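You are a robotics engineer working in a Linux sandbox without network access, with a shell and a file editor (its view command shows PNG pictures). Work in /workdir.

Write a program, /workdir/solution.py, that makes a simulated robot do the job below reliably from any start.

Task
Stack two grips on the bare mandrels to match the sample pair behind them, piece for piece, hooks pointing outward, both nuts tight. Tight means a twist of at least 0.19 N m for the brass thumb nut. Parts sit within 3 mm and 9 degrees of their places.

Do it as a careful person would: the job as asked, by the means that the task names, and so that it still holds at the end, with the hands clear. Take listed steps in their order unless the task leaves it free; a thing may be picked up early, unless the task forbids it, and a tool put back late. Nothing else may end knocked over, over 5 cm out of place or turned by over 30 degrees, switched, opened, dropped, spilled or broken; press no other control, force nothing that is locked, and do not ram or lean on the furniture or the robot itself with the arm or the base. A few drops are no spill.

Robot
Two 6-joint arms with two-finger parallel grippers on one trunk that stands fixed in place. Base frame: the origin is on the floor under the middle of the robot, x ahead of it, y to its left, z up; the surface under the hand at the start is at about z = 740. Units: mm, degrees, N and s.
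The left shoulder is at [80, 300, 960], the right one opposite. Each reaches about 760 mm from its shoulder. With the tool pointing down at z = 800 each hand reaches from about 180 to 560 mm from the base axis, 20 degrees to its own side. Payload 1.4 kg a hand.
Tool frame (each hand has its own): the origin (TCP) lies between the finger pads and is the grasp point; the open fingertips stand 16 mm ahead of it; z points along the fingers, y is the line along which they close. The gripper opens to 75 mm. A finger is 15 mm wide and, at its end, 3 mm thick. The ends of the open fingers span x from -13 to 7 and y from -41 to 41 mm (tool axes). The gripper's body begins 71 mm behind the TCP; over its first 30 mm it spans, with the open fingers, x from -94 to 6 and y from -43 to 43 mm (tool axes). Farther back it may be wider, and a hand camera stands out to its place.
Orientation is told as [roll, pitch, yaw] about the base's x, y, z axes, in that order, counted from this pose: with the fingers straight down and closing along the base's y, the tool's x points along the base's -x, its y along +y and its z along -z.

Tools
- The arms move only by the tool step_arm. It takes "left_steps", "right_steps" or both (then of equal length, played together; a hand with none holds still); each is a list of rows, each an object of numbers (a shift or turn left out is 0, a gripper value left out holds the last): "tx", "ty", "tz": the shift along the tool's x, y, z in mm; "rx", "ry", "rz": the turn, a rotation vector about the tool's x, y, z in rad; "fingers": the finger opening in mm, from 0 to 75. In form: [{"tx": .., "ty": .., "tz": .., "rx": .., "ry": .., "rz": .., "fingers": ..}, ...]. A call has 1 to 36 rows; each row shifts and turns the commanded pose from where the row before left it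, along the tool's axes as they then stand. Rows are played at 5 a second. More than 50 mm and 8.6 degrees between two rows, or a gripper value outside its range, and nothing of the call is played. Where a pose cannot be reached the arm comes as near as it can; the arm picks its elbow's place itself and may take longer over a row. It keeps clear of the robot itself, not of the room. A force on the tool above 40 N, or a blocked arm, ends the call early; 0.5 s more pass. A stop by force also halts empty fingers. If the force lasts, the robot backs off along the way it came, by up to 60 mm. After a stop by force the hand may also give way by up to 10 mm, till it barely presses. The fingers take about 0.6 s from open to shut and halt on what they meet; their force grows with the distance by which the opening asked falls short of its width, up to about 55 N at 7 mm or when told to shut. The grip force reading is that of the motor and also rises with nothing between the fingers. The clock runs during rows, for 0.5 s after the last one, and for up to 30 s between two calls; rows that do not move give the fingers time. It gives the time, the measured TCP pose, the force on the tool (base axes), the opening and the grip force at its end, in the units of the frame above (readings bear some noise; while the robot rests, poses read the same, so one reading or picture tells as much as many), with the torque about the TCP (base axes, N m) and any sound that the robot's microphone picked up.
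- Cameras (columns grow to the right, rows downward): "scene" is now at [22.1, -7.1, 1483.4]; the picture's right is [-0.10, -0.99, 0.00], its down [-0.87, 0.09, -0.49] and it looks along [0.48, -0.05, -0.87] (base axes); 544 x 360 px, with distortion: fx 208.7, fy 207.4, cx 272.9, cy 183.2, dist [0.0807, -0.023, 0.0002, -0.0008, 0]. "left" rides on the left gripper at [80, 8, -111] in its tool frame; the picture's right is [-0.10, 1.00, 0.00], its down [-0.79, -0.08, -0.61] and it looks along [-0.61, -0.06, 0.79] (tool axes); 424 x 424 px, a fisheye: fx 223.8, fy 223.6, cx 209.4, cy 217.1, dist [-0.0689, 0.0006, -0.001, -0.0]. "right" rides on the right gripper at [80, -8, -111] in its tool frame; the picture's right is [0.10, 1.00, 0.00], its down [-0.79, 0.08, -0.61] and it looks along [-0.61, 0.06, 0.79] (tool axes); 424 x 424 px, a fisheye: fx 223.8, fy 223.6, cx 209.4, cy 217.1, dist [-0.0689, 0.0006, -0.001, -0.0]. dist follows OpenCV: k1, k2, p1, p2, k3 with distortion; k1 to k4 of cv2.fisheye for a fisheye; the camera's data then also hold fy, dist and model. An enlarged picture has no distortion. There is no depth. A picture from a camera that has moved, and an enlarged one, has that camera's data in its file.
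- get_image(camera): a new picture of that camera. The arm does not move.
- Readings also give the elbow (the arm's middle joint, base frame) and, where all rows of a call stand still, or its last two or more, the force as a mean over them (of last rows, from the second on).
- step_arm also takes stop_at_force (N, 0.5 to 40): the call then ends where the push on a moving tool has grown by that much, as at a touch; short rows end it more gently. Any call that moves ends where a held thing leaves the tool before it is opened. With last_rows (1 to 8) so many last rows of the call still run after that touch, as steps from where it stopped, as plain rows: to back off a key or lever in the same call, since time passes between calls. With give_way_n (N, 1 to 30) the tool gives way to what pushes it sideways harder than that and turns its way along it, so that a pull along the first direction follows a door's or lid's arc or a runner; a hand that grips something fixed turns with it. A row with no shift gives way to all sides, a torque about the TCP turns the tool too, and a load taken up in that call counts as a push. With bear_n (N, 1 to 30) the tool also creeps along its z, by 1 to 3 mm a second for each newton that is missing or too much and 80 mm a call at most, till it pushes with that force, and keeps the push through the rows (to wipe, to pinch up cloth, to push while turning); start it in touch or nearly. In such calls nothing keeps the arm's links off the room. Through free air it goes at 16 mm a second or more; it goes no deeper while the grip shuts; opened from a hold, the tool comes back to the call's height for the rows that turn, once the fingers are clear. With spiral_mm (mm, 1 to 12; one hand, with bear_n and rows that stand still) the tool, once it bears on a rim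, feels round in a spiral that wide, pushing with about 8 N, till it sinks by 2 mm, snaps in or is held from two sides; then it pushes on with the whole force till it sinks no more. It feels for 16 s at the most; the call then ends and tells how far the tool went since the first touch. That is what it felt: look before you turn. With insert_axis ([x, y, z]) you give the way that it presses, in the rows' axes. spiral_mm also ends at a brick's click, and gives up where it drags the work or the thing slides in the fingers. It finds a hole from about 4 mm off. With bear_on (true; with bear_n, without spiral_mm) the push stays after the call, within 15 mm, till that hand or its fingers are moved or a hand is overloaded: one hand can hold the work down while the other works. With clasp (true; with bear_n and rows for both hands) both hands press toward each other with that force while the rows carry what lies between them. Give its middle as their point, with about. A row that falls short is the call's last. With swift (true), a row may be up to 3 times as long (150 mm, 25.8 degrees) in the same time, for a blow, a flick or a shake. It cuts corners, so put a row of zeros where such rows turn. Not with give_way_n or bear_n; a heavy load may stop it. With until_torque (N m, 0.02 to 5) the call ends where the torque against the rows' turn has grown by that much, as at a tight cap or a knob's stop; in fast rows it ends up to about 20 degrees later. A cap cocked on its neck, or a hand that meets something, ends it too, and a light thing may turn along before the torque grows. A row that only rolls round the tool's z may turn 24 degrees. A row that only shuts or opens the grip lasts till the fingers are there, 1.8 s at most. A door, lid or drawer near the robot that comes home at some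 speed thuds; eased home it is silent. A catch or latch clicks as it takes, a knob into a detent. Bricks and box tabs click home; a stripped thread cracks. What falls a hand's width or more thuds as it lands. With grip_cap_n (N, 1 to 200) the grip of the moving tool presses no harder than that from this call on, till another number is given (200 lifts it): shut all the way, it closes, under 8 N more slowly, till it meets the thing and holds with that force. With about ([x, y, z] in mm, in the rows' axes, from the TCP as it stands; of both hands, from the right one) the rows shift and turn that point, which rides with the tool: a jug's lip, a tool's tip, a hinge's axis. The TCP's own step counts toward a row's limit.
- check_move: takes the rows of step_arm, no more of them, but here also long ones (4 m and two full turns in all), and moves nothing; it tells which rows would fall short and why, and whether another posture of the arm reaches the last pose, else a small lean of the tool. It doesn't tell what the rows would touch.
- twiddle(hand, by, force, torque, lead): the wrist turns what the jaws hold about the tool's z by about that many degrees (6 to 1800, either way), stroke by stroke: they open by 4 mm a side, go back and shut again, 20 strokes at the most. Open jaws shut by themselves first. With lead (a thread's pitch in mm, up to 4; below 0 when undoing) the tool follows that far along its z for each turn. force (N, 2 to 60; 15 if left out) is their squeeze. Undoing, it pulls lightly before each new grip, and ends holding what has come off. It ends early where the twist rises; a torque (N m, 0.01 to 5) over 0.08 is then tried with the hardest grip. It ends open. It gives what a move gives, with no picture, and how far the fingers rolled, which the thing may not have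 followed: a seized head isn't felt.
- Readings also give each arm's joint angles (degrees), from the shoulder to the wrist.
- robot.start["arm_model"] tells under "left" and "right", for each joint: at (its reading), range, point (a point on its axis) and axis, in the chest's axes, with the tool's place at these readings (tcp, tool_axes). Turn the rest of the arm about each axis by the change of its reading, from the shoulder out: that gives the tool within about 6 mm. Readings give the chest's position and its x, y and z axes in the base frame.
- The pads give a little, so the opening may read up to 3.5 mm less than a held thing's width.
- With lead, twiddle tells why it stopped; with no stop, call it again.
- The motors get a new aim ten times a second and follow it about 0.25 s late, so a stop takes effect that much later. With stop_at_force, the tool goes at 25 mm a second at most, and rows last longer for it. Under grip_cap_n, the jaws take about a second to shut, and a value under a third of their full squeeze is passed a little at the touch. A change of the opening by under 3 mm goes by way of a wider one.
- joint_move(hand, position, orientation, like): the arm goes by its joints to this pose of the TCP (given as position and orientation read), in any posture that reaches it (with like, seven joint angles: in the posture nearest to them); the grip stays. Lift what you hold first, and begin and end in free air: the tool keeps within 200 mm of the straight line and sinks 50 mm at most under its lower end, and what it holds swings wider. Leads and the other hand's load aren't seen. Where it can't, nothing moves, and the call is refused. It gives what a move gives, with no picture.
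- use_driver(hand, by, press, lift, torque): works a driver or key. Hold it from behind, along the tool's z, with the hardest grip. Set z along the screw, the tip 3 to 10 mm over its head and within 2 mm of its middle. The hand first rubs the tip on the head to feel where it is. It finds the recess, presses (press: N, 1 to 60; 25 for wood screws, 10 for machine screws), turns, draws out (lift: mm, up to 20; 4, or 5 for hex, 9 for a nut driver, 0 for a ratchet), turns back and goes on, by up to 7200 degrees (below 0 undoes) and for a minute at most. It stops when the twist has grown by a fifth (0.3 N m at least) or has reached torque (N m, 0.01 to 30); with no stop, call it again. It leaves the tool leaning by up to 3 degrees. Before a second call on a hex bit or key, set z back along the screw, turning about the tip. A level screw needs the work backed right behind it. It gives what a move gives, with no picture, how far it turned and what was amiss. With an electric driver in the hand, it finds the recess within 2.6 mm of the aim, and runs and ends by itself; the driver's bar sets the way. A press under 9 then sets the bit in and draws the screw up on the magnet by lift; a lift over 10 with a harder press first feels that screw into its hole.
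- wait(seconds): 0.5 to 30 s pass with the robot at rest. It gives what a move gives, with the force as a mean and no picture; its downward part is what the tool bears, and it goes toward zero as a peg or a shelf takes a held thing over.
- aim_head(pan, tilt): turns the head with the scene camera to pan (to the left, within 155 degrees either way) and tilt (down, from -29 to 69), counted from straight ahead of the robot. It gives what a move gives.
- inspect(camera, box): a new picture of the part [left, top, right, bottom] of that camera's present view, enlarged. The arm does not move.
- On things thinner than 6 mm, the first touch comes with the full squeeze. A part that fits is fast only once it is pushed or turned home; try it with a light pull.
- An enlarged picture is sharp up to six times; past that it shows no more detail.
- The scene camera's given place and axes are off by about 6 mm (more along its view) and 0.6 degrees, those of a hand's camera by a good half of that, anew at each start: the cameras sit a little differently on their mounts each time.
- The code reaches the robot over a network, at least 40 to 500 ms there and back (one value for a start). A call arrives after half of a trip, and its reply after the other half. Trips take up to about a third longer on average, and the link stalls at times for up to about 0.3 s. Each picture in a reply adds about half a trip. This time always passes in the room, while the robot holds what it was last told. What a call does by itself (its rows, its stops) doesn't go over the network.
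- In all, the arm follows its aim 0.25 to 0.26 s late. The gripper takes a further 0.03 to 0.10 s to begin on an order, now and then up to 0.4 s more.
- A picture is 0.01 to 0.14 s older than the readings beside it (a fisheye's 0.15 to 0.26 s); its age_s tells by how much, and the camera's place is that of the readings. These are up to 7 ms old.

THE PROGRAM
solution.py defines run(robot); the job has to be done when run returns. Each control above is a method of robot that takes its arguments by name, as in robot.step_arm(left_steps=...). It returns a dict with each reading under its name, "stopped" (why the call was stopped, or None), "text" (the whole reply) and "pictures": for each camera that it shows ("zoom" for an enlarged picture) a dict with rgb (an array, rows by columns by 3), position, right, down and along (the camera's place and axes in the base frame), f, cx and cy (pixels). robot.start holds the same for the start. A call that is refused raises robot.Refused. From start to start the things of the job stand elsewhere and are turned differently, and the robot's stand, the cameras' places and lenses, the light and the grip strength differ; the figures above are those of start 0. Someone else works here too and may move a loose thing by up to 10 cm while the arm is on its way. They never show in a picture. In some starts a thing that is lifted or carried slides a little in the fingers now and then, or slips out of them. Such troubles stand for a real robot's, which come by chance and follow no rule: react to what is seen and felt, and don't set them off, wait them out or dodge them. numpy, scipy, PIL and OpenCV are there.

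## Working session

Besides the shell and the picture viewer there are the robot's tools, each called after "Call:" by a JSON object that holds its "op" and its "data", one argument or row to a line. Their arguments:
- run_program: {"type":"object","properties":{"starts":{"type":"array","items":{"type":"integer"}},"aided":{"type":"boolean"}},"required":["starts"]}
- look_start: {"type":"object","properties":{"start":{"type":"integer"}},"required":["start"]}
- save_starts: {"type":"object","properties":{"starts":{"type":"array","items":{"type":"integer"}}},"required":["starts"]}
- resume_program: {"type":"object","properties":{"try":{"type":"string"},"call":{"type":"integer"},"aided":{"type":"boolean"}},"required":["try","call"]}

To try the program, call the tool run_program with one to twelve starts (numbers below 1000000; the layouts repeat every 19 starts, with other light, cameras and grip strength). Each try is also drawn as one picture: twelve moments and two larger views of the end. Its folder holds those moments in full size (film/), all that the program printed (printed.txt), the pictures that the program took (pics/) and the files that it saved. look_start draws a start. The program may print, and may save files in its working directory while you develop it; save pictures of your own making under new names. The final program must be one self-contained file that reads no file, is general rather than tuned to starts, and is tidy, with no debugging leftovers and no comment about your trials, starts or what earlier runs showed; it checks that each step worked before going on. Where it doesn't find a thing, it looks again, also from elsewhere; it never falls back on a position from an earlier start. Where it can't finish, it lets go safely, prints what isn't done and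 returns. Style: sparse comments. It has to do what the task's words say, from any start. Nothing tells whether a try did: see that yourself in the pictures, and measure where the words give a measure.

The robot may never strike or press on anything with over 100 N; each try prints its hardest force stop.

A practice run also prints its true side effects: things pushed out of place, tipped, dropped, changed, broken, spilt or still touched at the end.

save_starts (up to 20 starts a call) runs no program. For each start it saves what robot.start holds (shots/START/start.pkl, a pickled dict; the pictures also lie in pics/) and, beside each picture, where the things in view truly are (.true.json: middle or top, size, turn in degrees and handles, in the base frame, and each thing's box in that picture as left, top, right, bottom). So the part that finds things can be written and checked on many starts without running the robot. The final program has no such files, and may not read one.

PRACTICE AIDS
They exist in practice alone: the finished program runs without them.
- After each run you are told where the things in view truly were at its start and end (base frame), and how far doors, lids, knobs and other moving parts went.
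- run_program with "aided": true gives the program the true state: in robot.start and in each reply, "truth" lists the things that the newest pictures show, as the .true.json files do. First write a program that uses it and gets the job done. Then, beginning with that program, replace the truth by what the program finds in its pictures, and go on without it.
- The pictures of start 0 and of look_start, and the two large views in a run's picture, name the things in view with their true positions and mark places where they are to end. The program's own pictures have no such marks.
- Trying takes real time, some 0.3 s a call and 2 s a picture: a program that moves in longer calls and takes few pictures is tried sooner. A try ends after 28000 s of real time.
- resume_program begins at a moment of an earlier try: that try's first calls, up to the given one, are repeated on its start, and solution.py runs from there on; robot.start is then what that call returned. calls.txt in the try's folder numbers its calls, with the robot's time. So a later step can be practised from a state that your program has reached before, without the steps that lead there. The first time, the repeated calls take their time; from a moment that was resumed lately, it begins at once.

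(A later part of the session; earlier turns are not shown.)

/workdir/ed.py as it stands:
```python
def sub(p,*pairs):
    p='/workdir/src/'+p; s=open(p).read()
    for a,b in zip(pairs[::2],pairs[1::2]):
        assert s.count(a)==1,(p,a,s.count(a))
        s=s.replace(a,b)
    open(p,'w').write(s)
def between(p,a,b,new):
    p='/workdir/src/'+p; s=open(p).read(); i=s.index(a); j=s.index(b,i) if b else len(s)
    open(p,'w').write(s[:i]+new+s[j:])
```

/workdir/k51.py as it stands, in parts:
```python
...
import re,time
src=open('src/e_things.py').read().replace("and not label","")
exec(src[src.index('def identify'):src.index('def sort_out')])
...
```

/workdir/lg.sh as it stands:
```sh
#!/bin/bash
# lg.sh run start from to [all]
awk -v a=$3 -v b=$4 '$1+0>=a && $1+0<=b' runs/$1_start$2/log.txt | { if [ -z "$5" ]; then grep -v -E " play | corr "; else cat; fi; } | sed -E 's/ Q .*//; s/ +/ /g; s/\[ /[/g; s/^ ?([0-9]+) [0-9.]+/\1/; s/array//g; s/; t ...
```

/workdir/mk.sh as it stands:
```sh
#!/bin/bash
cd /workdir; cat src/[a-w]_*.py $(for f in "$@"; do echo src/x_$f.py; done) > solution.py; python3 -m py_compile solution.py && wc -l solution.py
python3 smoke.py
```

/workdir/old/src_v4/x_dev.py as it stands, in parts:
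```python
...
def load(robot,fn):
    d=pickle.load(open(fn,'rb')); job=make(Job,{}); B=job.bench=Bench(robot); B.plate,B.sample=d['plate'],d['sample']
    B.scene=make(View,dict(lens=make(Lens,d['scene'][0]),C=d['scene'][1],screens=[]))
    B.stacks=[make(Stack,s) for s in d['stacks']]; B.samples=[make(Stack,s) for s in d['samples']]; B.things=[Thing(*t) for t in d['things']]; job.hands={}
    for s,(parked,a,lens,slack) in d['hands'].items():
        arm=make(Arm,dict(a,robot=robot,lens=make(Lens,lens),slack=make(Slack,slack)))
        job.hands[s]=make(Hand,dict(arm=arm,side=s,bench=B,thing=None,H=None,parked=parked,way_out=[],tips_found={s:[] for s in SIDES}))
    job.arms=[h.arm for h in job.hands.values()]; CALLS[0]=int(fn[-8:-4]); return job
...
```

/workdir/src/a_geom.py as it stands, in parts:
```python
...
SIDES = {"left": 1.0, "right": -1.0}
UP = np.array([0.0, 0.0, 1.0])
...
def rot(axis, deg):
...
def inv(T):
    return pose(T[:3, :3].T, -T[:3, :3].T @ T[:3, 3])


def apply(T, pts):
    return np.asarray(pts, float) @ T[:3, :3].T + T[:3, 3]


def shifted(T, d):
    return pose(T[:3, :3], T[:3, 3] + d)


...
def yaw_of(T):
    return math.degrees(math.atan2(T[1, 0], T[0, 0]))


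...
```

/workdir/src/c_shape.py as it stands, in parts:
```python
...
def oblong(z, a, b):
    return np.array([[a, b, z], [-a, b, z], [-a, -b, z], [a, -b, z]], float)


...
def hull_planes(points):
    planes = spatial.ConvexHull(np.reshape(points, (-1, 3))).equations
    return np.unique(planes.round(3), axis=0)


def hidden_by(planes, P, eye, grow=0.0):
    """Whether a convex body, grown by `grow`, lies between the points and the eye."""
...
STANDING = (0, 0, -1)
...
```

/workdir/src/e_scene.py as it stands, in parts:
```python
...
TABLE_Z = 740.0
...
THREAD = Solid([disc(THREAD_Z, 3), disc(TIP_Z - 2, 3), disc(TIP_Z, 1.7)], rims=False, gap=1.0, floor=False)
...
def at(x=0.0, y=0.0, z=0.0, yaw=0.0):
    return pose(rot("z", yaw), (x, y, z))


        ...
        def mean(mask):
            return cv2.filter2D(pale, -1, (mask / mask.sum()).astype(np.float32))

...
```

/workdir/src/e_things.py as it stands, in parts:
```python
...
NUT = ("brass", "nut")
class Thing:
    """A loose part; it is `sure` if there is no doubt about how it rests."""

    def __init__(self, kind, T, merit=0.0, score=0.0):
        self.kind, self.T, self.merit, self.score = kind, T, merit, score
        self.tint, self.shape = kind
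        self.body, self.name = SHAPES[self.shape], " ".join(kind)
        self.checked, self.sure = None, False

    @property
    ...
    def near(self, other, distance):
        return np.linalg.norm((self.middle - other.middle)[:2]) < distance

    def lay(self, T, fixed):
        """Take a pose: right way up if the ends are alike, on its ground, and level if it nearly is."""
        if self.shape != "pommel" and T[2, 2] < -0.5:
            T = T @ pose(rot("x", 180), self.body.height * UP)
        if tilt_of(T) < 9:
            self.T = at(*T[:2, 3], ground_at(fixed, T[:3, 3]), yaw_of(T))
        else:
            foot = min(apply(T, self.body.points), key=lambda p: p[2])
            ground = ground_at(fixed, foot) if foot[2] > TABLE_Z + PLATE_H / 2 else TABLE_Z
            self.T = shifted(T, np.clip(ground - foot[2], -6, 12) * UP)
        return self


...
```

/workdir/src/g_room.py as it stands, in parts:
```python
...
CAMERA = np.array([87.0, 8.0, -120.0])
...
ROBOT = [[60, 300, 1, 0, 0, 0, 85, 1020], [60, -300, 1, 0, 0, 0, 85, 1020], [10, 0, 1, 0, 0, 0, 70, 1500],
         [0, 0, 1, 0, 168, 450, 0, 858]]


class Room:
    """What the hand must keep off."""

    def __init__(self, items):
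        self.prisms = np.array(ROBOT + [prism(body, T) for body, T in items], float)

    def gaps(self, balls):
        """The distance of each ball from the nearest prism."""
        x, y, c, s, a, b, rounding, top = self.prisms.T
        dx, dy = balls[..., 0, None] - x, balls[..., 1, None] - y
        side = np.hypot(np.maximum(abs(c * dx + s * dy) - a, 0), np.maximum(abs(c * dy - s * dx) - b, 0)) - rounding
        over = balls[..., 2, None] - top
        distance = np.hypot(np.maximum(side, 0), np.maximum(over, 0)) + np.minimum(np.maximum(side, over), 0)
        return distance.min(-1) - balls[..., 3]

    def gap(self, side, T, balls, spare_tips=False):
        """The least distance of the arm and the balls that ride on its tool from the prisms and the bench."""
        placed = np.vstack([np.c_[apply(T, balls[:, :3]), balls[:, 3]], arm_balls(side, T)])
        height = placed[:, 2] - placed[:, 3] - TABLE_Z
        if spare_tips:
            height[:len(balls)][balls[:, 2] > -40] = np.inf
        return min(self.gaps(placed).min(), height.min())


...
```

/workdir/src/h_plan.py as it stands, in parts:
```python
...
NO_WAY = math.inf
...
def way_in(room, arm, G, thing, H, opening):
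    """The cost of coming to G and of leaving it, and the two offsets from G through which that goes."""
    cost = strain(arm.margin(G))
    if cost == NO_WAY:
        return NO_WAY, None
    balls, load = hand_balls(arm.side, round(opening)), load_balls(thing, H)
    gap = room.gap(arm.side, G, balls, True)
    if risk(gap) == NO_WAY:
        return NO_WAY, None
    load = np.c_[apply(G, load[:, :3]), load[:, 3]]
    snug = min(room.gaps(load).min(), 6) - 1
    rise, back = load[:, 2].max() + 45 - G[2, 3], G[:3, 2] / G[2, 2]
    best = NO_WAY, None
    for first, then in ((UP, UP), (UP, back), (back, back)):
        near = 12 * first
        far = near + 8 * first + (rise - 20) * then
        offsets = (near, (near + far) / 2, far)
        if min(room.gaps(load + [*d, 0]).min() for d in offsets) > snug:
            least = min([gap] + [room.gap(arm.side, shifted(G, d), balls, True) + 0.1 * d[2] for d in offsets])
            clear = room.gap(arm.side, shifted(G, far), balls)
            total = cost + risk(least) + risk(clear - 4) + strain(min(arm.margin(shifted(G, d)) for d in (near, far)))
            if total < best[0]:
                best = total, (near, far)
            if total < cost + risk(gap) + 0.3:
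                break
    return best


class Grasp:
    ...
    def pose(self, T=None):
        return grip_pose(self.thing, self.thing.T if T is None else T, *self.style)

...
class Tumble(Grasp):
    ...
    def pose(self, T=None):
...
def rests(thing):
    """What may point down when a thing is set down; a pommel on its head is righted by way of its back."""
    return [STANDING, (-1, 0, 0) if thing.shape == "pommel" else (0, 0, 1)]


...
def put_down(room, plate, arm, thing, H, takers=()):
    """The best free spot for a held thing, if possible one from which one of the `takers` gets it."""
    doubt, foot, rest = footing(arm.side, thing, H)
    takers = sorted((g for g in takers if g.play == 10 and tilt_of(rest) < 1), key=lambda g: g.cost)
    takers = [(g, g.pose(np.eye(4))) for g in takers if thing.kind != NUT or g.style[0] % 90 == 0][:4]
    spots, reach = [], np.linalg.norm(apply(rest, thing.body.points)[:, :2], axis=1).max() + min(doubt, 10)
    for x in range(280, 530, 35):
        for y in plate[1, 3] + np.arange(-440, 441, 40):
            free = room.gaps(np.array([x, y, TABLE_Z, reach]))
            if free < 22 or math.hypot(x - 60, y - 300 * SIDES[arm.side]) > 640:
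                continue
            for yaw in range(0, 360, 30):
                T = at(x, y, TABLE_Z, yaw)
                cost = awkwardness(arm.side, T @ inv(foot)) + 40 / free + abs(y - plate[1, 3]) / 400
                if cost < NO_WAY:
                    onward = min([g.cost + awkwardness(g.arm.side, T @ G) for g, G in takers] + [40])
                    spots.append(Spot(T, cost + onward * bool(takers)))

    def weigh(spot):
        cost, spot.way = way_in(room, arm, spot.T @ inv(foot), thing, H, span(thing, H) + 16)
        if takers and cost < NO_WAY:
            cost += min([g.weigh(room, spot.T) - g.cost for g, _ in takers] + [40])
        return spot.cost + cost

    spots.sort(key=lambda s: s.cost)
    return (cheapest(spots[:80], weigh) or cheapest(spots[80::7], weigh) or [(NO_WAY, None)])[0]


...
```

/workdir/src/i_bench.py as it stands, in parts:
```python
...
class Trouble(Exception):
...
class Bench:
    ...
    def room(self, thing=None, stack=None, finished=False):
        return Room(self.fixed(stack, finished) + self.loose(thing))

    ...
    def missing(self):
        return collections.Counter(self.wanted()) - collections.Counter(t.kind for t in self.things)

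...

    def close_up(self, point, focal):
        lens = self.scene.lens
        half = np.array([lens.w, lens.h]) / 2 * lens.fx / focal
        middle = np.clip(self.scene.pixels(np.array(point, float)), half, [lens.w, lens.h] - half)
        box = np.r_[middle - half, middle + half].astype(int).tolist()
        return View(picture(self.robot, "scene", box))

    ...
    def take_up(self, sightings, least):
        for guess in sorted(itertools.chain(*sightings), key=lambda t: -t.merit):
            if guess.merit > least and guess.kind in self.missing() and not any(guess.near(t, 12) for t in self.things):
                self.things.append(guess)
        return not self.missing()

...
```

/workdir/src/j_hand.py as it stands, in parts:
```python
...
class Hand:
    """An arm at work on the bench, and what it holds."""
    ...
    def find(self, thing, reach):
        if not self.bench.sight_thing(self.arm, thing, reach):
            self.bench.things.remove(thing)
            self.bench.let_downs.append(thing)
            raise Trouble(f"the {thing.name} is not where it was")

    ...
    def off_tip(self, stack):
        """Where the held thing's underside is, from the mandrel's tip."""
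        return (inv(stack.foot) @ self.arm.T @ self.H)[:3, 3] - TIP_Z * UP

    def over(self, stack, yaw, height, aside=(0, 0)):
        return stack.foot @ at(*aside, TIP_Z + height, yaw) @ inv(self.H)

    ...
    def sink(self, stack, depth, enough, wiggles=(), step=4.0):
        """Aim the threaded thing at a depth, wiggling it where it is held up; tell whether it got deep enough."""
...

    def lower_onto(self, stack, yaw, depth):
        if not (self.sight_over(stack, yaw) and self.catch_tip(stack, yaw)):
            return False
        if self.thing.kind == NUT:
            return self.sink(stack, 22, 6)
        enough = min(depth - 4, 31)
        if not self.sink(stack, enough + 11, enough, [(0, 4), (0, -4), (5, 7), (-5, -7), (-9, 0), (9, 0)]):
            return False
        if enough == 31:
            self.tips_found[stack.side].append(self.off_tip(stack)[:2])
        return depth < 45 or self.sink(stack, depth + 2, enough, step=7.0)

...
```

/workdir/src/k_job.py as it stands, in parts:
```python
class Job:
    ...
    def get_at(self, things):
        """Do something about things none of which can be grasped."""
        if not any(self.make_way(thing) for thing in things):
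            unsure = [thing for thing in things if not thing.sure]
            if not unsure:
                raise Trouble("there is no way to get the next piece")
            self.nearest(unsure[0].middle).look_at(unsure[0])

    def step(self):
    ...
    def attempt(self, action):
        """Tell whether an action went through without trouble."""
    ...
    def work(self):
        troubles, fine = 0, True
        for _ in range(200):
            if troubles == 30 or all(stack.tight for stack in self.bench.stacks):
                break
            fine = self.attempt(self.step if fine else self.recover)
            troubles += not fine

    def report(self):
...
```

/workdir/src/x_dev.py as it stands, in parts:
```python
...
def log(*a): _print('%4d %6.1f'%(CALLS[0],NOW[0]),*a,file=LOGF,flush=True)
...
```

```bash
cd /workdir && rm -rf old/src_v7 && cp -r src old/src_v7 && python3 - <<'E'
import sys; sys.path.insert(0,'/workdir')
from ed import *
sub('e_things.py',
'''    """A loose part; it is `sure` if there is no doubt about how it rests."""''',
'''    """A loose part; it is `sure` if there is no doubt about how it rests, and `sided` if it matters which end is up."""''',
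'''        self.checked, self.sure = None, False
''','''        self.checked, self.sure, self.sided = None, False, self.shape == "pommel"
''',
'''        if self.shape != "pommel" and T[2, 2] < -0.5:
            T = T @ pose(rot("x", 180), self.body.height * UP)
''','''        if not self.sided and T[2, 2] < -0.5:
            T = self.other_way_up(T)
''',
'''    def lay(self, T, fixed):''','''    def other_way_up(self, T):
        return T @ pose(rot("x", 180), self.body.height * UP)

    def lay(self, T, fixed):''')
sub('h_plan.py',
'''    """What may point down when a thing is set down; a pommel on its head is righted by way of its back."""
    return [STANDING, (-1, 0, 0) if thing.shape == "pommel" else (0, 0, 1)]''',
'''    """What may point down when a thing is set down; one on its head is righted by way of its back."""
    return [STANDING, (-1, 0, 0) if thing.sided else (0, 0, 1)]''')
sub('j_hand.py',
'''        if self.thing.kind == NUT:
            return self.sink(stack, 22, 6)
''','''        if self.thing.kind == NUT:
            return self.sink(stack, 22, 6) and self.on_thread(stack)
''',
'''    def lower_onto(self, stack, yaw, depth):''',
'''    def on_thread(self, stack):
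        """Whether the thread has caught the nut; one that slides past it has to be turned over."""
        caught = self.off_tip(stack)[2] > -14
        if not caught:
            self.thing.sided, self.H = True, self.thing.other_way_up(self.H)
        return caught

    def lower_onto(self, stack, yaw, depth):''')
sub('i_bench.py',
'''            if guess.merit > least and guess.kind in self.missing() and not any(guess.near(t, 12) for t in self.things):
''','''            known = any(guess.near(t, 26 if t.tint == guess.tint else 12) for t in self.things)
            if guess.merit > least and guess.kind in self.missing() and not known:
''',
'''    def close_up(self, point, focal):''','''    def forget(self, thing):
        self.things.remove(thing)
        self.let_downs.append(thing)

    def close_up(self, point, focal):''')
sub('j_hand.py',
'''            self.bench.things.remove(thing)
            self.bench.let_downs.append(thing)
''','''            self.bench.forget(thing)
''')
sub('k_job.py',
'''            if not unsure:
                raise Trouble("there is no way to get the next piece")
''','''            if not unsure:
                self.bench.forget(things[0])
                raise Trouble(f"there is no way to get the {things[0].name}")
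''',
'''        troubles, fine = 0, True
        for _ in range(200):
            if troubles == 30 or all(stack.tight for stack in self.bench.stacks):
                break
            fine = self.attempt(self.step if fine else self.recover)
            troubles += not fine
''','''        """Go on step by step till the job is done or too many troubles have come without headway."""
        stacks, troubles, fine = self.bench.stacks, collections.Counter(), True
        for _ in range(250):
            headway = sum(stack.count + stack.tight for stack in stacks)
            if troubles[headway] == 12 or all(stack.tight for stack in stacks):
                break
            fine = self.attempt(self.step if fine else self.recover)
            troubles[headway] += not fine
''')
sub('g_room.py',
'''class Room:''','''def in_view(side, T, p):
    """Whether the camera of a hand at T sees a point past the robot's base."""
    return not hidden_by(BASE, p[None], apply(T, CAMERA * [1, SIDES[side], 1]), 8)[0]


class Room:''',
'''         [0, 0, 1, 0, 168, 450, 0, 858]]
''','''         [0, 0, 1, 0, 168, 450, 0, 858]]
BASE = hull_planes([oblong(z, 168, 450) for z in (TABLE_Z, 858)])
''')
sub('h_plan.py',
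'''        if min(room.gaps(load + [*d, 0]).min() for d in offsets) > snug:
''','''        seen = in_view(arm.side, shifted(G, far), load[:, :3].mean(0))
        if seen and min(room.gaps(load + [*d, 0]).min() for d in offsets) > snug:
''',
'''            if cost < NO_WAY:
                postures.append(''','''            if cost < NO_WAY and in_view(arm.side, shifted(G, back), thing.middle):
                postures.append(''')
E
cat dev.py | head -30; cat fake.py | head -60
```

```text
import glob, json, sys, pickle
for f in sorted(glob.glob('/workdir/src/[a-w]_*.py')): exec(compile(open(f).read(),f,'exec'))
exec(open('/workdir/src/x_base.py').read())
from mont import mont
np.set_printoptions(precision=2,suppress=True,linewidth=200)
def loadpic(fn):
    p=json.load(open(fn.replace('.png','.json'))); p['rgb']=cv2.imread(fn)[:,:,::-1].copy(); return p
def bgr(a): return np.ascontiguousarray(a[:,:,::-1])
def rectify(pic,C,O,ex,ey,w,h,res):
    u,v=np.meshgrid((np.arange(int(w/res))+.5)*res-w/2,(np.arange(int(h/res))+.5)*res-h/2)
    X=np.asarray(O,float)+u[...,None]*np.asarray(ex,float)+v[...,None]*np.asarray(ey,float)
    uv=Lens(pic).project(apply(inv(C),X)).astype(np.float32)
    return bgr(cv2.remap(pic['rgb'],uv[...,0],uv[...,1],cv2.INTER_CUBIC))
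def grid(im,res,step):
    h,w=im.shape[:2]; o=im.copy()
    for k in range(-40,41):
        x=int(round(w/2+k*step/res)); y=int(round(h/2+k*step/res))
        cv2.line(o,(x,0),(x,h),(255,255,0) if k else (0,0,255),1); cv2.line(o,(0,y),(w,y),(255,255,0) if k else (0,0,255),1)
    return cv2.addWeighted(im,.75,o,.25,0)
def draw(view,items,scale=1,gamma=1):
    im=bgr((255*(view.rgb/255)**gamma).astype(np.uint8)); im=cv2.resize(im,None,fx=scale,fy=scale,interpolation=cv2.INTER_CUBIC)
    for it in items:
        col=it[2] if len(it)>2 else (0,255,0)
        for u in view.outline(it[0],it[1])[1]:
            x,y=np.round((u+.5)*scale-.5).astype(int); im[y:y+1+(scale>1),x:x+1+(scale>1)]=col
    return im
def shape_of(name):
    return 'nut' if 'nut' in name else 'pommel' if 'pommel' in name else 'ferrule' if 'ferrule' in name else 'long block' if 'dark grip' in name else 'short block' if 'pale grip' in name else 'ring'
def true_pose(t,hook=12.5):
    T=pose(rot('z',t['yaw']),t['centre'])
from dev import *
import time
SEQ={'left':[('brass','ferrule'),('black','ring'),('white','ring'),('dark','long block'),('white','ring'),('black','ring'),('dark','pommel'),('brass','ring'),NUT],
'right':[('steel','ferrule'),('red','ring'),('pale','short block'),('black','ring'),('pale','short block'),('red','ring'),('pale','pommel'),NUT]}
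ROWS=[0]; LINES=[]; STICK[:]=0
def make(cls,d): o=cls.__new__(cls); o.__dict__.update(d); return o
def play(s,aims,**k):
    if not aims: return
    ROWS[0]+=len(aims)+4; s.aim=s.read=aims[-1]
    s.width=s.opening if s.opening else span(s.hand.thing,s.hand.H) if s.hand.thing else 28
Arm.play=play; Arm.jump=lambda s,T:None
Slack.true=lambda s,T:T; Slack.reading=lambda s,T,r=0:T
Bench.sight_thing=lambda *a,**k:True; Bench.sight_fixture=lambda *a,**k:True; Hand.sight_held=lambda s:setattr(s.arm,'width',span(s.thing,s.H)) or 1
Bench.next_piece_gain=lambda *a:10; Arm.zoom=lambda *a:None
def screw(h,st,*a): LINES.append('   screw %s %s'%(h.side,a)); st.tight=True
Hand.screw=screw
_drag=Hand.drag
def drag(h,t,a,b,k): LINES.append('DRAG %s %s %s %s tilt %d m %.0f'%(h.side,t.name,a[:3,3],b[:3,3],180-tilt_of(a),h.arm.margin(a))); _drag(h,t,a,b,k)
Hand.drag=drag
_pick=Hand.pick
def pick(h,g): LINES.append('%s %s (%d,%d) %s p%d c%.1f'%(h.side[0],g.thing.name,*g.thing.T[:2,3],(g.style,'TUMBLE %.0f'%tilt_of(g.thing.T)) if type(g) is Tumble else g.style,g.play,g.weigh(h.bench.room(g.thing)))); return _pick(h,g)
Hand.pick=pick
_sw=shortest_way
def shortest_way(room,side,nodes,balls,c,l):
    if c<24: LINES.append('   route retry %d'%c)
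    return _sw(room,side,nodes,balls,c,l)
def build(F,S,things):
    job=make(Job,{}); B=job.bench=Bench(None); B.plate,B.sample=F,S; B.things=things
    B.stacks=[Stack(F,s,SEQ[s]) for s in SIDES]; B.samples=[Stack(S,s,SEQ[s],len(SEQ[s])) for s in SIDES]; job.hands={}
    for s in SIDES:
        arm=make(Arm,dict(side=s,slack=Slack(s),read=park_pose(s),aim=park_pose(s),opening=75,width=75,failures=[],aim_known=True))
        job.hands[s]=arm.hand=make(Hand,dict(arm=arm,side=s,bench=B,thing=None,H=None,parked=True,way_out=[],tips_found={s:[] for s in SIDES}))
    job.arms=[h.arm for h in job.hands.values()]; return job
def tumble(job,n):
    rng=np.random.default_rng(n)
    for t in job.bench.things if 'f' in sys.argv[1] else []:
        if rng.random()<(.1 if t.shape=='ring' else .6):
            D=FALLEN[t.shape]; t.lay(at(*t.T[:2,3],TABLE_Z,rng.uniform(0,360))@resting(t.body,D[rng.integers(len(D))]),[])
_put=Hand.put
def put(h,*a):
    t=h.thing; c=footing(h.side,t,h.H)[0]; _put(h,*a); LINES.append('   put doubt %.1f tilt %.0f'%(c,tilt_of(t.T)))
Hand.put=put
if __name__=='__main__':
  for n in map(int,sys.argv[2:]):
    F,S,th=pickle.load(open('v/lay%d.pkl'%n,'rb')); job=build(F,S,[Thing(k,T) for k,T in th]); tumble(job,n); ROWS[0]=0; LINES.clear(); t0=time.time(); err=''
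    try:
        for s in SIDES: job.use(job.hands[s].arm).get_bearings()
        for k in range(90):
            if not all(s.tight for s in job.bench.stacks): job.step()
    except Trouble as e: err=str(e)
    if 'v' in sys.argv[1]: print('\n'.join(LINES))
    print(n,[s.count for s in job.bench.stacks],'picks',sum(l[0]!=' ' for l in LINES),'retries',sum('retry' in l for l in LINES),'sim %.0f s'%(ROWS[0]/5),'cpu %.0f'%(time.time()-t0),err)
```

```bash
cd /workdir && python3 - <<'E'
import sys; sys.path.insert(0,'/workdir')
from ed import *
sub('j_hand.py',
'''        caught = self.off_tip(stack)[2] > -14
        if not caught:
            self.thing.sided, self.H = True, self.thing.other_way_up(self.H)
        return caught
''','''        nut, caught = self.thing, self.off_tip(stack)[2] > -14
        if not caught:
            nut.sided, nut.T = True, nut.other_way_up(nut.T)
            self.H = nut.other_way_up(self.H @ at(yaw=yaw_of(inv(self.H))))
        return caught
''')
E
cat >> fake.py <<'E'
E
python3 - <<'E'
import re
s=open('/workdir/fake.py').read()
s=s.replace("if __name__=='__main__':","""_ot=Hand.on_thread; FL=set()
def on_thread(h,s):
    if 'u' in sys.argv[1] and id(s) not in FL:
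        FL.add(id(s)); KEEP.append(s); LINES.append('   FLIP'); return _ot(h,s)
    return True
KEEP=[]; Hand.on_thread=on_thread
if __name__=='__main__':""")
open('/workdir/fake.py','w').write(s)
E
export OMP_NUM_THREADS=1; (python3 fake.py uv 19 21 23 | grep -A9 -E "FLIP|^[0-9]" | grep -E "nut|FLIP|put|^[0-9]" | cut -c1-120) & (python3 fake.py uv 20 22 24 > /tmp/f2.txt); wait; grep -A9 -E "FLIP|^[0-9]" /tmp/f2.txt | grep -E "nut|FLIP|put|^[0-9]" | cut -c1-120
```

```text
   FLIP
   put doubt 20.3 tilt 90
r brass nut (706,-285) (0, 40, 3.5, 0) p10 c7.6
   put doubt 0.0 tilt 0
   put doubt 0.0 tilt 0
   FLIP
   put doubt 20.3 tilt 90
l brass nut (349,80) (((0, 0, -1), 180, -30, 0), 'TUMBLE 90') p10 c5.4
   put doubt 3.0 tilt 0
l brass nut (315,-119) (180, 25, 3.5, 0) p10 c1.1
19 [9, 8] picks 29 retries 0 sim 998 s cpu 32 
   put doubt 0.0 tilt 0
   put doubt 0.0 tilt 0
   FLIP
   put doubt 16.5 tilt 90
r brass nut (676,-308) (0, 35, 3.5, 0) p10 c5.1
   put doubt 0.0 tilt 0
   put doubt 0.0 tilt 0
   FLIP
   put doubt 18.2 tilt 90
r brass nut (349,-110) (((0, 0, -1), 180, -30, 0), 'TUMBLE 90') p10 c5.4
   put doubt 2.9 tilt 0
r brass nut (315,130) (180, 30, 3.5, 0) p10 c1.3
21 [9, 8] picks 29 retries 0 sim 942 s cpu 33 
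   put doubt 0.0 tilt 0
   put doubt 0.0 tilt 0
   FLIP
   put doubt 20.3 tilt 90
r brass nut (701,-264) (0, 44, 3.5, 0) p10 c1.8
   put doubt 0.0 tilt 0
l brass nut (385,24) (255, 25, 3.5, 0) p10 c1.1
   put doubt 0.0 tilt 0
   FLIP
   put doubt 18.2 tilt 90
r brass nut (349,-96) (((0, 0, -1), 180, -30, 0), 'TUMBLE 90') p10 c5.5
   put doubt 2.9 tilt 0
r brass nut (350,64) (165, 30, 3.5, 0) p10 c1.5
23 [9, 8] picks 31 retries 0 sim 1068 s cpu 47 
   FLIP
   put doubt 22.7 tilt 90
r brass nut (570,-78) (30, 25, 3.5, 0) p10 c0.4
   put doubt 0.0 tilt 0
l brass nut (349,14) (285, 20, 3.5, 0) p10 c1.0
   put doubt 0.0 tilt 0
   FLIP
   put doubt 22.7 tilt 90
l brass nut (349,494) (((0, 0, -1), 0, 30, 0), 'TUMBLE 90') p10 c11.3
   put doubt 7.8 tilt 0
l brass nut (349,95) (90, 20, 3.5, 0) p10 c0.8
20 [9, 8] picks 27 retries 0 sim 904 s cpu 38 
   put doubt 0.0 tilt 0
   put doubt 0.0 tilt 0
   FLIP
   put doubt 20.3 tilt 90
r brass nut (586,-199) (15, 20, 3.5, 0) p10 c0.1
   put doubt 0.0 tilt 0
l brass nut (350,86) (270, 25, 3.5, 0) p10 c1.1
   put doubt 0.0 tilt 0
   FLIP
   put doubt 18.2 tilt 90
r brass nut (419,-273) (((0, 0, -1), 180, -30, 0), 'TUMBLE 90') p10 c5.7
   put doubt 3.0 tilt 0
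r brass nut (315,126) (180, 30, 3.5, 0) p10 c1.3
22 [9, 8] picks 33 retries 0 sim 1142 s cpu 48 
   put doubt 0.0 tilt 0
   put doubt 0.0 tilt 0
   FLIP
   put doubt 18.2 tilt 90
r brass nut (349,-84) (((0, 0, -1), 180, -30, 0), 'TUMBLE 90') p10 c5.5
   put doubt 2.9 tilt 0
r brass nut (315,115) (180, 30, 3.5, 0) p10 c1.3
   put doubt 0.0 tilt 0
   FLIP
   put doubt 18.2 tilt 90
l brass nut (349,75) (((0, 0, -1), 180, -30, 0), 'TUMBLE 90') p10 c5.5
   put doubt 3.0 tilt 0
l brass nut (315,-124) (180, 30, 3.5, 0) p10 c1.3
24 [9, 8] picks 31 retries 0 sim 1032 s cpu 38 
```

```bash
cd /workdir && cat > src/x_flip.py <<'E'

_ot=Hand.on_thread; FORCED=set()
def on_thread(h,s):
    z=h.off_tip(s)[2]; log('ON THREAD? z %.1f'%z,[(t['tilt'],t['centre']) for t in TRUTH[0] if 'nut' in t['name']])
    if s.side not in FORCED:
        FORCED.add(s.side); log('FORCED FLIP'); f=h.off_tip; h.off_tip=lambda s:np.array([0,0,-20.]); r=_ot(h,s); del h.off_tip; return r
    return _ot(h,s)
Hand.on_thread=on_thread
Hand.screw=lambda h,s,*a:setattr(s,'tight',True)
Job.clear_early=lambda j:False
_prep=Job.prepare
def prepare(j):
    _prep(j)
    for s in j.bench.stacks: s.kinds=[NUT]; s.seat=lambda k:128
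Job.prepare=prepare
def bstate(B): return None
CAP=1500
E
./mk.sh run dev go flip
```

```text
2420 solution.py
undefined: set()
unknown attrs: set()
smoke ok
   0    0.0 /tmp/smoke
```

Call:
{"op": "run_program", "data": {
  "starts": [19,20,21,22],
  "aided": true
}}

```text
start 19: the program ran to its end; ended at 1942 s after 861 calls; force stops 0; side effects: gr nut a is still touched; picture: runs/036_start19/film.png
truly, at the start (base frame, mm): brass ferrule middle [578.0, 15.0, 748.0], turned 123.0 degrees; black horn ring middle [673.0, -214.0, 744.0], turned -156.0 degrees; white bone ring middle [550.0, -107.0, 744.0], turned 37.0 degrees; dark grip block middle [399.0, -75.0, 760.0], turned 84.0 degrees; white bone ring middle [345.0, -464.0, 744.0], turned 78.0 degrees; black horn ring middle [292.0, 237.0, 744.0], turned -147.0 degrees; dark hooked pommel middle [396.0, 93.0, 756.0], turned -99.0 degrees; brass end ring middle [334.0, -386.0, 744.0], turned -64.0 degrees; steel ferrule middle [450.0, 367.0, 748.0], turned -29.0 degrees; red resin ring middle [566.0, -249.0, 744.0], turned 13.0 degrees; pale grip block middle [557.0, 262.0, 754.0], turned -148.0 degrees; black horn ring middle [429.0, -176.0, 744.0], turned 177.0 degrees; pale grip block middle [355.0, -4.0, 754.0], turned 156.0 degrees; red resin ring middle [308.0, -294.0, 744.0], turned 115.0 degrees; pale hooked pommel middle [560.0, 380.0, 756.0], turned 64.0 degrees; brass thumb nut middle [438.0, -340.0, 746.0], turned 30.0 degrees
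truly, at the end (base frame, mm): brass ferrule middle [578.0, 15.0, 748.0], turned 123.0 degrees; black horn ring middle [673.0, -214.0, 744.0], turned -156.0 degrees; white bone ring middle [550.0, -107.0, 744.0], turned 37.0 degrees; dark grip block middle [399.0, -75.0, 760.0], turned 84.0 degrees; white bone ring middle [345.0, -464.0, 744.0], turned 78.0 degrees; black horn ring middle [292.0, 237.0, 744.0], turned -147.0 degrees; dark hooked pommel middle [396.0, 93.0, 756.0], turned -99.0 degrees; brass end ring middle [334.0, -386.0, 744.0], turned -64.0 degrees; red resin ring middle [566.0, -249.0, 744.0], turned 13.0 degrees; pale grip block middle [557.0, 262.0, 754.0], turned -148.0 degrees; black horn ring middle [429.0, -176.0, 744.0], turned 177.0 degrees; pale grip block middle [355.0, -4.0, 754.0], turned 156.0 degrees; red resin ring middle [308.0, -294.0, 744.0], turned 115.0 degrees; brass thumb nut middle [495.0, 64.0, 931.0], turned 131.0 degrees; brass thumb nut middle [495.0, -60.0, 896.0], turned -162.0 degrees; grip sample middle [733.0, 0.0, 819.0], turned -90.0 degrees

start 20: the program ran to its end; ended at 336 s after 228 calls; force stops 0; side effects: none; picture: runs/036_start20/film.png
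truly, at the start (base frame, mm): brass ferrule middle [270.0, 704.0, 748.0], turned 173.0 degrees; black horn ring middle [306.0, 244.0, 744.0], turned 35.0 degrees; white bone ring middle [583.0, 362.0, 744.0], turned -55.0 degrees; dark grip block middle [452.0, 116.0, 760.0], turned 105.0 degrees; white bone ring middle [297.0, -25.0, 744.0], turned -166.0 degrees; black horn ring middle [392.0, 578.0, 744.0], turned -92.0 degrees; dark hooked pommel middle [275.0, 471.0, 756.0], turned 80.0 degrees; brass end ring middle [497.0, -137.0, 744.0], turned -12.0 degrees; steel ferrule middle [333.0, 321.0, 748.0], turned -172.0 degrees; red resin ring middle [315.0, 99.0, 744.0], turned 42.0 degrees; pale grip block middle [473.0, 464.0, 754.0], turned 3.0 degrees; black horn ring middle [554.0, 248.0, 744.0], turned -39.0 degrees; pale grip block middle [504.0, 368.0, 754.0], turned -92.0 degrees; red resin ring middle [662.0, 105.0, 744.0], turned 80.0 degrees; pale hooked pommel middle [461.0, 619.0, 756.0], turned 145.0 degrees; brass thumb nut middle [394.0, 71.0, 746.0], turned -91.0 degrees
truly, at the end (base frame, mm): brass ferrule middle [270.0, 704.0, 748.0], turned 173.0 degrees; black horn ring middle [306.0, 244.0, 744.0], turned 35.0 degrees; white bone ring middle [583.0, 362.0, 744.0], turned -55.0 degrees; dark grip block middle [452.0, 116.0, 760.0], turned 105.0 degrees; white bone ring middle [297.0, -25.0, 744.0], turned -166.0 degrees; black horn ring middle [392.0, 578.0, 744.0], turned -92.0 degrees; dark hooked pommel middle [275.0, 471.0, 756.0], turned 80.0 degrees; brass end ring middle [497.0, -137.0, 744.0], turned -12.0 degrees; steel ferrule middle [333.0, 321.0, 748.0], turned -172.0 degrees; red resin ring middle [315.0, 99.0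, 744.0], turned 42.0 degrees; pale grip block middle [473.0, 464.0, 754.0], turned 3.0 degrees; black horn ring middle [554.0, 248.0, 744.0], turned -39.0 degrees; pale grip block middle [504.0, 368.0, 754.0], turned -92.0 degrees; red resin ring middle [662.0, 105.0, 744.0], turned 80.0 degrees; pale hooked pommel middle [461.0, 619.0, 756.0], turned 145.0 degrees; brass thumb nut middle [445.0, 360.0, 896.0], turned 73.0 degrees

start 21: the program ran to its end; ended at 359 s after 276 calls; force stops 0; side effects: none; picture: runs/036_start21/film.png
truly, at the start (base frame, mm): brass ferrule middle [494.0, -150.0, 748.0], turned 10.0 degrees; black horn ring middle [595.0, -192.0, 744.0], turned 175.0 degrees; white bone ring middle [487.0, 175.0, 744.0], turned -179.0 degrees; dark grip block middle [413.0, 8.0, 760.0], turned 10.0 degrees; white bone ring middle [650.0, -128.0, 744.0], turned 69.0 degrees; black horn ring middle [476.0, 335.0, 744.0], turned -24.0 degrees; dark hooked pommel middle [358.0, 270.0, 756.0], turned -157.0 degrees; brass end ring middle [634.0, -387.0, 744.0], turned 97.0 degrees; steel ferrule middle [351.0, -4.0, 748.0], turned -73.0 degrees; red resin ring middle [600.0, 22.0, 744.0], turned -95.0 degrees; pale grip block middle [530.0, 254.0, 754.0], turned -19.0 degrees; black horn ring middle [315.0, -231.0, 744.0], turned -107.0 degrees; pale grip block middle [575.0, -62.0, 754.0], turned -177.0 degrees; red resin ring middle [299.0, -114.0, 744.0], turned 179.0 degrees; pale hooked pommel middle [561.0, 177.0, 756.0], turned -115.0 degrees; brass thumb nut middle [415.0, -385.0, 746.0], turned -103.0 degrees
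truly, at the end (base frame, mm): brass ferrule middle [494.0, -150.0, 748.0], turned 10.0 degrees; black horn ring middle [595.0, -192.0, 744.0], turned 175.0 degrees; white bone ring middle [487.0, 175.0, 744.0], turned -179.0 degrees; dark grip block middle [413.0, 8.0, 760.0], turned 10.0 degrees; white bone ring middle [650.0, -128.0, 744.0], turned 69.0 degrees; black horn ring middle [476.0, 335.0, 744.0], turned -24.0 degrees; dark hooked pommel middle [358.0, 270.0, 756.0], turned -157.0 degrees; brass end ring middle [634.0, -387.0, 744.0], turned 97.0 degrees; steel ferrule middle [351.0, -4.0, 748.0], turned -73.0 degrees; red resin ring middle [600.0, 22.0, 744.0], turned -95.0 degrees; pale grip block middle [530.0, 254.0, 754.0], turned -19.0 degrees; black horn ring middle [315.0, -231.0, 744.0], turned -107.0 degrees; pale grip block middle [575.0, -62.0, 754.0], turned -177.0 degrees; red resin ring middle [299.0, -114.0, 744.0], turned 179.0 degrees; pale hooked pommel middle [561.0, 177.0, 756.0], turned -115.0 degrees; brass thumb nut middle [495.0, 60.0, 896.0], turned -34.0 degrees

start 22: the program ran to its end; ended at 1850 s after 1318 calls; force stops 0; side effects: gr nut a is still touched; picture: runs/036_start22/film.png
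truly, at the start (base frame, mm): brass ferrule middle [480.0, 327.0, 748.0], turned -134.0 degrees; black horn ring middle [598.0, -328.0, 744.0], turned -4.0 degrees; white bone ring middle [287.0, 253.0, 744.0], turned -46.0 degrees; dark grip block middle [311.0, -324.0, 760.0], turned -66.0 degrees; white bone ring middle [260.0, -137.0, 744.0], turned -91.0 degrees; black horn ring middle [491.0, 394.0, 744.0], turned 149.0 degrees; dark hooked pommel middle [355.0, 148.0, 756.0], turned -78.0 degrees; steel ferrule middle [626.0, 348.0, 748.0], turned -33.0 degrees; red resin ring middle [386.0, 17.0, 744.0], turned 23.0 degrees; pale grip block middle [557.0, 325.0, 754.0], turned 101.0 degrees; black horn ring middle [607.0, -96.0, 744.0], turned -43.0 degrees; pale grip block middle [640.0, 235.0, 754.0], turned 53.0 degrees; red resin ring middle [585.0, 34.0, 744.0], turned -46.0 degrees; pale hooked pommel middle [559.0, 158.0, 756.0], turned 43.0 degrees; brass thumb nut middle [508.0, -199.0, 746.0], turned -52.0 degrees; brass thumb nut middle [595.0, -196.0, 746.0], turned -71.0 degrees
truly, at the end (base frame, mm): brass ferrule middle [480.0, 327.0, 748.0], turned -134.0 degrees; black horn ring middle [598.0, -328.0, 744.0], turned -4.0 degrees; white bone ring middle [287.0, 253.0, 744.0], turned -46.0 degrees; dark grip block middle [311.0, -324.0, 760.0], turned -66.0 degrees; white bone ring middle [260.0, -137.0, 744.0], turned -91.0 degrees; black horn ring middle [491.0, 394.0, 744.0], turned 149.0 degrees; dark hooked pommel middle [355.0, 148.0, 756.0], turned -78.0 degrees; brass end ring middle [702.0, -253.0, 744.0], turned 25.0 degrees; steel ferrule middle [626.0, 348.0, 748.0], turned -33.0 degrees; red resin ring middle [364.0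, -19.0, 744.0], turned 20.0 degrees; pale grip block middle [557.0, 325.0, 754.0], turned 101.0 degrees; black horn ring middle [607.0, -96.0, 744.0], turned -43.0 degrees; pale grip block middle [640.0, 235.0, 754.0], turned 53.0 degrees; red resin ring middle [585.0, 34.0, 744.0], turned -46.0 degrees; pale hooked pommel middle [559.0, 158.0, 756.0], turned 43.0 degrees; brass thumb nut middle [493.0, 112.0, 907.0], turned 107.0 degrees
```

```bash
cd /workdir; for s in 20 21; do echo "=== $s"; W=150 ./lg.sh 036 $s 0 400 | grep -E "PICK|PUT|put at|ON THREAD|FORCED|TROUBLE|threaded|!!|END|CRASH" | head -30; done
```

```text
=== 20
31 PICK left brass nut [406.9 64.1] -0 (330, 20, 3.5, 0) 10 way (([0., 0., 12.]), ([0. , 0. , 36.2]))
71 ON THREAD? z -10.9 [(0, [445.0, 240.0, 896.0])]
71 FORCED FLIP
71 threaded False
71 PUT brass nut
79 put at [283.8 573.5] tilt 90 False
79 PICK left brass nut [570.2 -78.4] -0 (330, 35, 3.5, 0) 10 way (([-7.3, 4.2, 12. ]), ([-22.2, 12.9, 36.7]))
162 ON THREAD? z -10.7 [(0, [279.0, 565.0, 746.0])]
165 threaded True
165 PICK left brass nut [283.8 573.5] 150 TUMBLE ((0, 0, -1), 180, -30, 0) 10 way (([0., 0., 12.]), ([0. , 0. , 49.7]))
167 PICK left brass nut [291.8 566.4] -0 (45, 20, 3.5, 0) 10 way (([0., 0., 12.]), ([0. , 0. , 36.2]))
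186 ON THREAD? z -10.8 [(0, [445.0, 360.0, 896.0])]
186 FORCED FLIP
186 threaded False
186 PUT brass nut
194 put at [385.5 494.4] tilt 90 False
194 PICK left brass nut [385.5 494.4] 120 TUMBLE ((0, 0, -1), 180, -20, 0) 10 way (([0., 0., 12.]), ([0. , 0. , 49.1]))
197 PICK left brass nut [395.8 479.7] -0 (30, 20, 3.5, 0) 10 way (([0., 0., 12.]), ([0. , 0. , 36.2]))
219 ON THREAD? z -11.0 [(0, [445.0, 360.0, 896.0])]
222 threaded True
228 END real 320 [(1, True), (1, True)]
=== 21
31 PICK right brass nut [421.6 -373.3] -0 (345, 25, 3.5, 0) 10 way (([0., 0., 12.]), ([0. , 0. , 36.3]))
133 ON THREAD? z -11.6 [(0, [495.0, -60.0, 896.0])]
133 FORCED FLIP
133 threaded False
133 PUT brass nut
141 put at [456.9 -270. ] tilt 90 False
141 PICK right brass nut [675.8 -308. ] -0 (0, 35, 3.5, 0) 10 way (([0., 0., 12.]), ([0. , 0. , 36.7]))
166 ON THREAD? z -11.8 [(0, [452.0, -265.0, 746.0])]
169 threaded True
169 PICK right brass nut [456.9 -270. ] -90 TUMBLE ((0, 0, -1), 180, -20, 0) 10 way (([0., 0., 12.]), ([0. , 0. , 49.1]))
171 PICK right brass nut [457.8 -258. ] -0 (0, 30, 3.5, 0) 10 way (([0., 0., 12.]), ([0. , 0. , 36.4]))
237 ON THREAD? z -10.3 [(0, [495.0, 60.0, 896.0])]
237 FORCED FLIP
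237 threaded False
237 PUT brass nut
244 put at [419.8 -310.7] tilt 90 False
244 PICK right brass nut [419.8 -310.7] 90 TUMBLE ((0, 0, -1), 180, -30, 0) 10 way (([0., 0., 12.]), ([0. , 0. , 49.7]))
247 PICK right brass nut [418.1 -326.6] 0 (0, 30, 3.5, 0) 10 way (([0., 0., 12.]), ([0. , 0. , 36.4]))
270 ON THREAD? z -10.6 [(0, [495.0, 60.0, 896.0])]
273 threaded True
276 END real 344 [(1, True), (1, True)]
```

```bash
cd /workdir && for s in 19 22; do echo "=== $s"; W=150 ./lg.sh 036 $s 0 1400 | grep -E "PICK|PUT|put at|ON THREAD|FORCED|TROUBLE|threaded|!!|END|CRASH" | head -42; done
```

```text
=== 19
29 PICK right brass nut [427.8 -339.5] 0 (0, 25, 3.5, 0) 10 way (([0., 0., 12.]), ([0. , 0. , 36.3]))
54 ON THREAD? z -9.7 [(0, [495.0, -60.0, 896.0])]
54 FORCED FLIP
54 threaded False
54 PUT brass nut
61 put at [421.2 -319.6] tilt 90 False
61 PICK right brass nut [706.3 -286.1] -0 (0, 44, 3.5, 0) 10 way (([-11.6, 0. , 12. ]), ([-36.2, 0. , 37.5]))
71 PUT brass nut
77 put at [282.3 125.8] tilt 0 True
77 PICK right brass nut [282.3 125.8] 60 (0, 25, 3.5, 0) 10 way (([0., 0., 12.]), ([0. , 0. , 36.3]))
158 ON THREAD? z -11.1 [(0, [432.0, -304.0, 746.0])]
161 threaded True
161 PICK right brass nut [421.2 -319.6] -90 TUMBLE ((0, 0, -1), 180, -30, 0) 10 way (([0., 0., 12.]), ([0. , 0. , 49.7]))
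163 TROUBLE the brass nut is not where it was
173 PICK right brass nut [375.4 -272.4] -0 (0, 30, 3.5, 0) 10 way (([0., 0., 12.]), ([0. , 0. , 36.4]))
208 ON THREAD? z -10.7 [(0, [495.0, 60.0, 896.0])]
208 FORCED FLIP
208 threaded False
208 PUT brass nut
215 put at [422.1 -278.9] tilt 90 False
215 PICK right brass nut [422.1 -278.9] -90 TUMBLE ((0, 0, -1), 180, -20, 0) 10 way (([0., 0., 12.]), ([0. , 0. , 49.1]))
226 PUT brass nut
232 put at [418.4 202.7] tilt 0 False
233 PICK left brass nut [418.4 202.7] -150 (135, 25, 3.5, 0) 10 way (([0., 0., 12.]), ([0. , 0. , 36.3]))
288 ON THREAD? z -18.7 [(179, [494.0, 60.0, 888.0])]
288 threaded False
288 PUT brass nut
295 put at [383. 199.] tilt 90 False
296 PICK right brass nut [383. 199.] 60 TUMBLE ((0, 0, -1), 0, 50, 0) 10 way (([0., 0., 12.]), ([0. , 0. , 51.7]))
300 PICK left brass nut [382.3 189.1] -1 (345, 25, 3.5, 0) 10 way (([0., 0., 12.]), ([0. , 0. , 36.3]))
323 ON THREAD? z -18.6 [(180, [494.0, 60.0, 888.0])]
323 threaded False
323 PUT brass nut
330 put at [385.3 200. ] tilt 90 False
330 PICK left brass nut [385.3 200. ] 60 TUMBLE ((0, 0, -1), 0, 50, 0) 10 way (([0., 0., 12.]), ([0. , 0. , 51.7]))
332 TROUBLE the brass nut is not where it was
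341 PICK left brass nut [380.8 182.8] 0 (345, 25, 3.5, 0) 10 way (([0., 0., 12.]), ([0. , 0. , 36.3]))
369 ON THREAD? z -18.3 [(179, [496.0, 60.0, 888.0])]
369 threaded False
369 PUT brass nut
376 put at [384.8 200.1] tilt 90 False
376 PICK left brass nut [384.8 200.1] 60 TUMBLE ((0, 0, -1), 0, 30, 0) 10 way (([0., 0., 12.]), ([0. , 0. , 49.7]))
=== 22
29 PICK right brass nut [499.9 -202.3] -0 (15, 30, 3.5, 0) 10 way (([0., 0., 12.]), ([0. , 0. , 36.4]))
123 threaded False
123 PUT brass nut
130 put at [347.3 -74.7] tilt 0 True
130 PICK right brass nut [587. -199.] 0 (15, 25, 3.5, 0) 10 way (([0., 0., 12.]), ([0. , 0. , 36.3]))
174 ON THREAD? z -12.6 [(0, [358.0, -72.0, 746.0])]
174 FORCED FLIP
174 threaded False
174 PUT brass nut
181 put at [422.1 -273.5] tilt 90 False
183 PICK left brass nut [347.3 -74.7] 30 (270, 25, 3.5, 0) 10 way (([0., 0., 12.]), ([0. , 0. , 36.3]))
271 threaded False
271 PUT brass nut
278 put at [280.2 -34.1] tilt 0 True
278 PICK left brass nut [280.2 -34.1] 30 (270, 25, 3.5, 0) 10 way (([0., 0., 12.]), ([0. , 0. , 36.3]))
302 ON THREAD? z -11.9 [(0, [495.0, 110.0, 896.0])]
302 FORCED FLIP
302 threaded False
302 PUT brass nut
304 !! None stopped in row 33 (left hand): the held thing left the tool
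304 TROUBLE the left arm stopped: stopped in row 33 (left hand): the held thing left the tool
314 PICK right brass nut [427.5 -286.9] -0 (0, 25, 3.5, 0) 10 way (([0., 0., 12.]), ([0. , 0. , 36.3]))
339 ON THREAD? z -12.7 [(180, [439.0, 340.0, 746.0])]
342 threaded True
343 PICK left brass nut [427.8 333.3] -0 (345, 25, 3.5, 0) 10 way (([0., 0., 12.]), ([0. , 0. , 36.3]))
389 ON THREAD? z -19.7 [(180, [495.0, 110.0, 887.0])]
389 threaded False
389 PUT brass nut
396 put at [385.8 488.6] tilt 90 False
396 PICK left brass nut [385.8 488.6] 120 TUMBLE ((0, 0, -1), 180, -30, 0) 10 way (([0., 0., 12.]), ([0. , 0. , 49.7]))
399 PICK left brass nut [394.4 470.9] 0 (30, 25, 3.5, 0) 10 way (([0., 0., 12.]), ([0. , 0. , 36.3]))
480 ON THREAD? z -19.4 [(180, [495.0, 109.0, 888.0])]
480 threaded False
480 PUT brass nut
487 put at [352.1 486.7] tilt 90 False
487 PICK left brass nut [352.1 486.7] 120 TUMBLE ((0, 0, -1), 180, -30, 0) 10 way (([0., 0., 12.]), ([0. , 0. , 49.7]))
490 PICK left brass nut [359.6 475.9] -0 (30, 25, 3.5, 0) 10 way (([0., 0., 12.]), ([0. , 0. , 36.3]))
569 ON THREAD? z -19.1 [(180, [495.0, 111.0, 888.0])]
569 threaded False
569 PUT brass nut
576 put at [350.8 486.7] tilt 90 False
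576 PICK left brass nut [350.8 486.7] 120 TUMBLE ((0, 0, -1), 0, 40, 0) 10 way (([0., 0., 12.]), ([0. , 0. , 50.6]))
```

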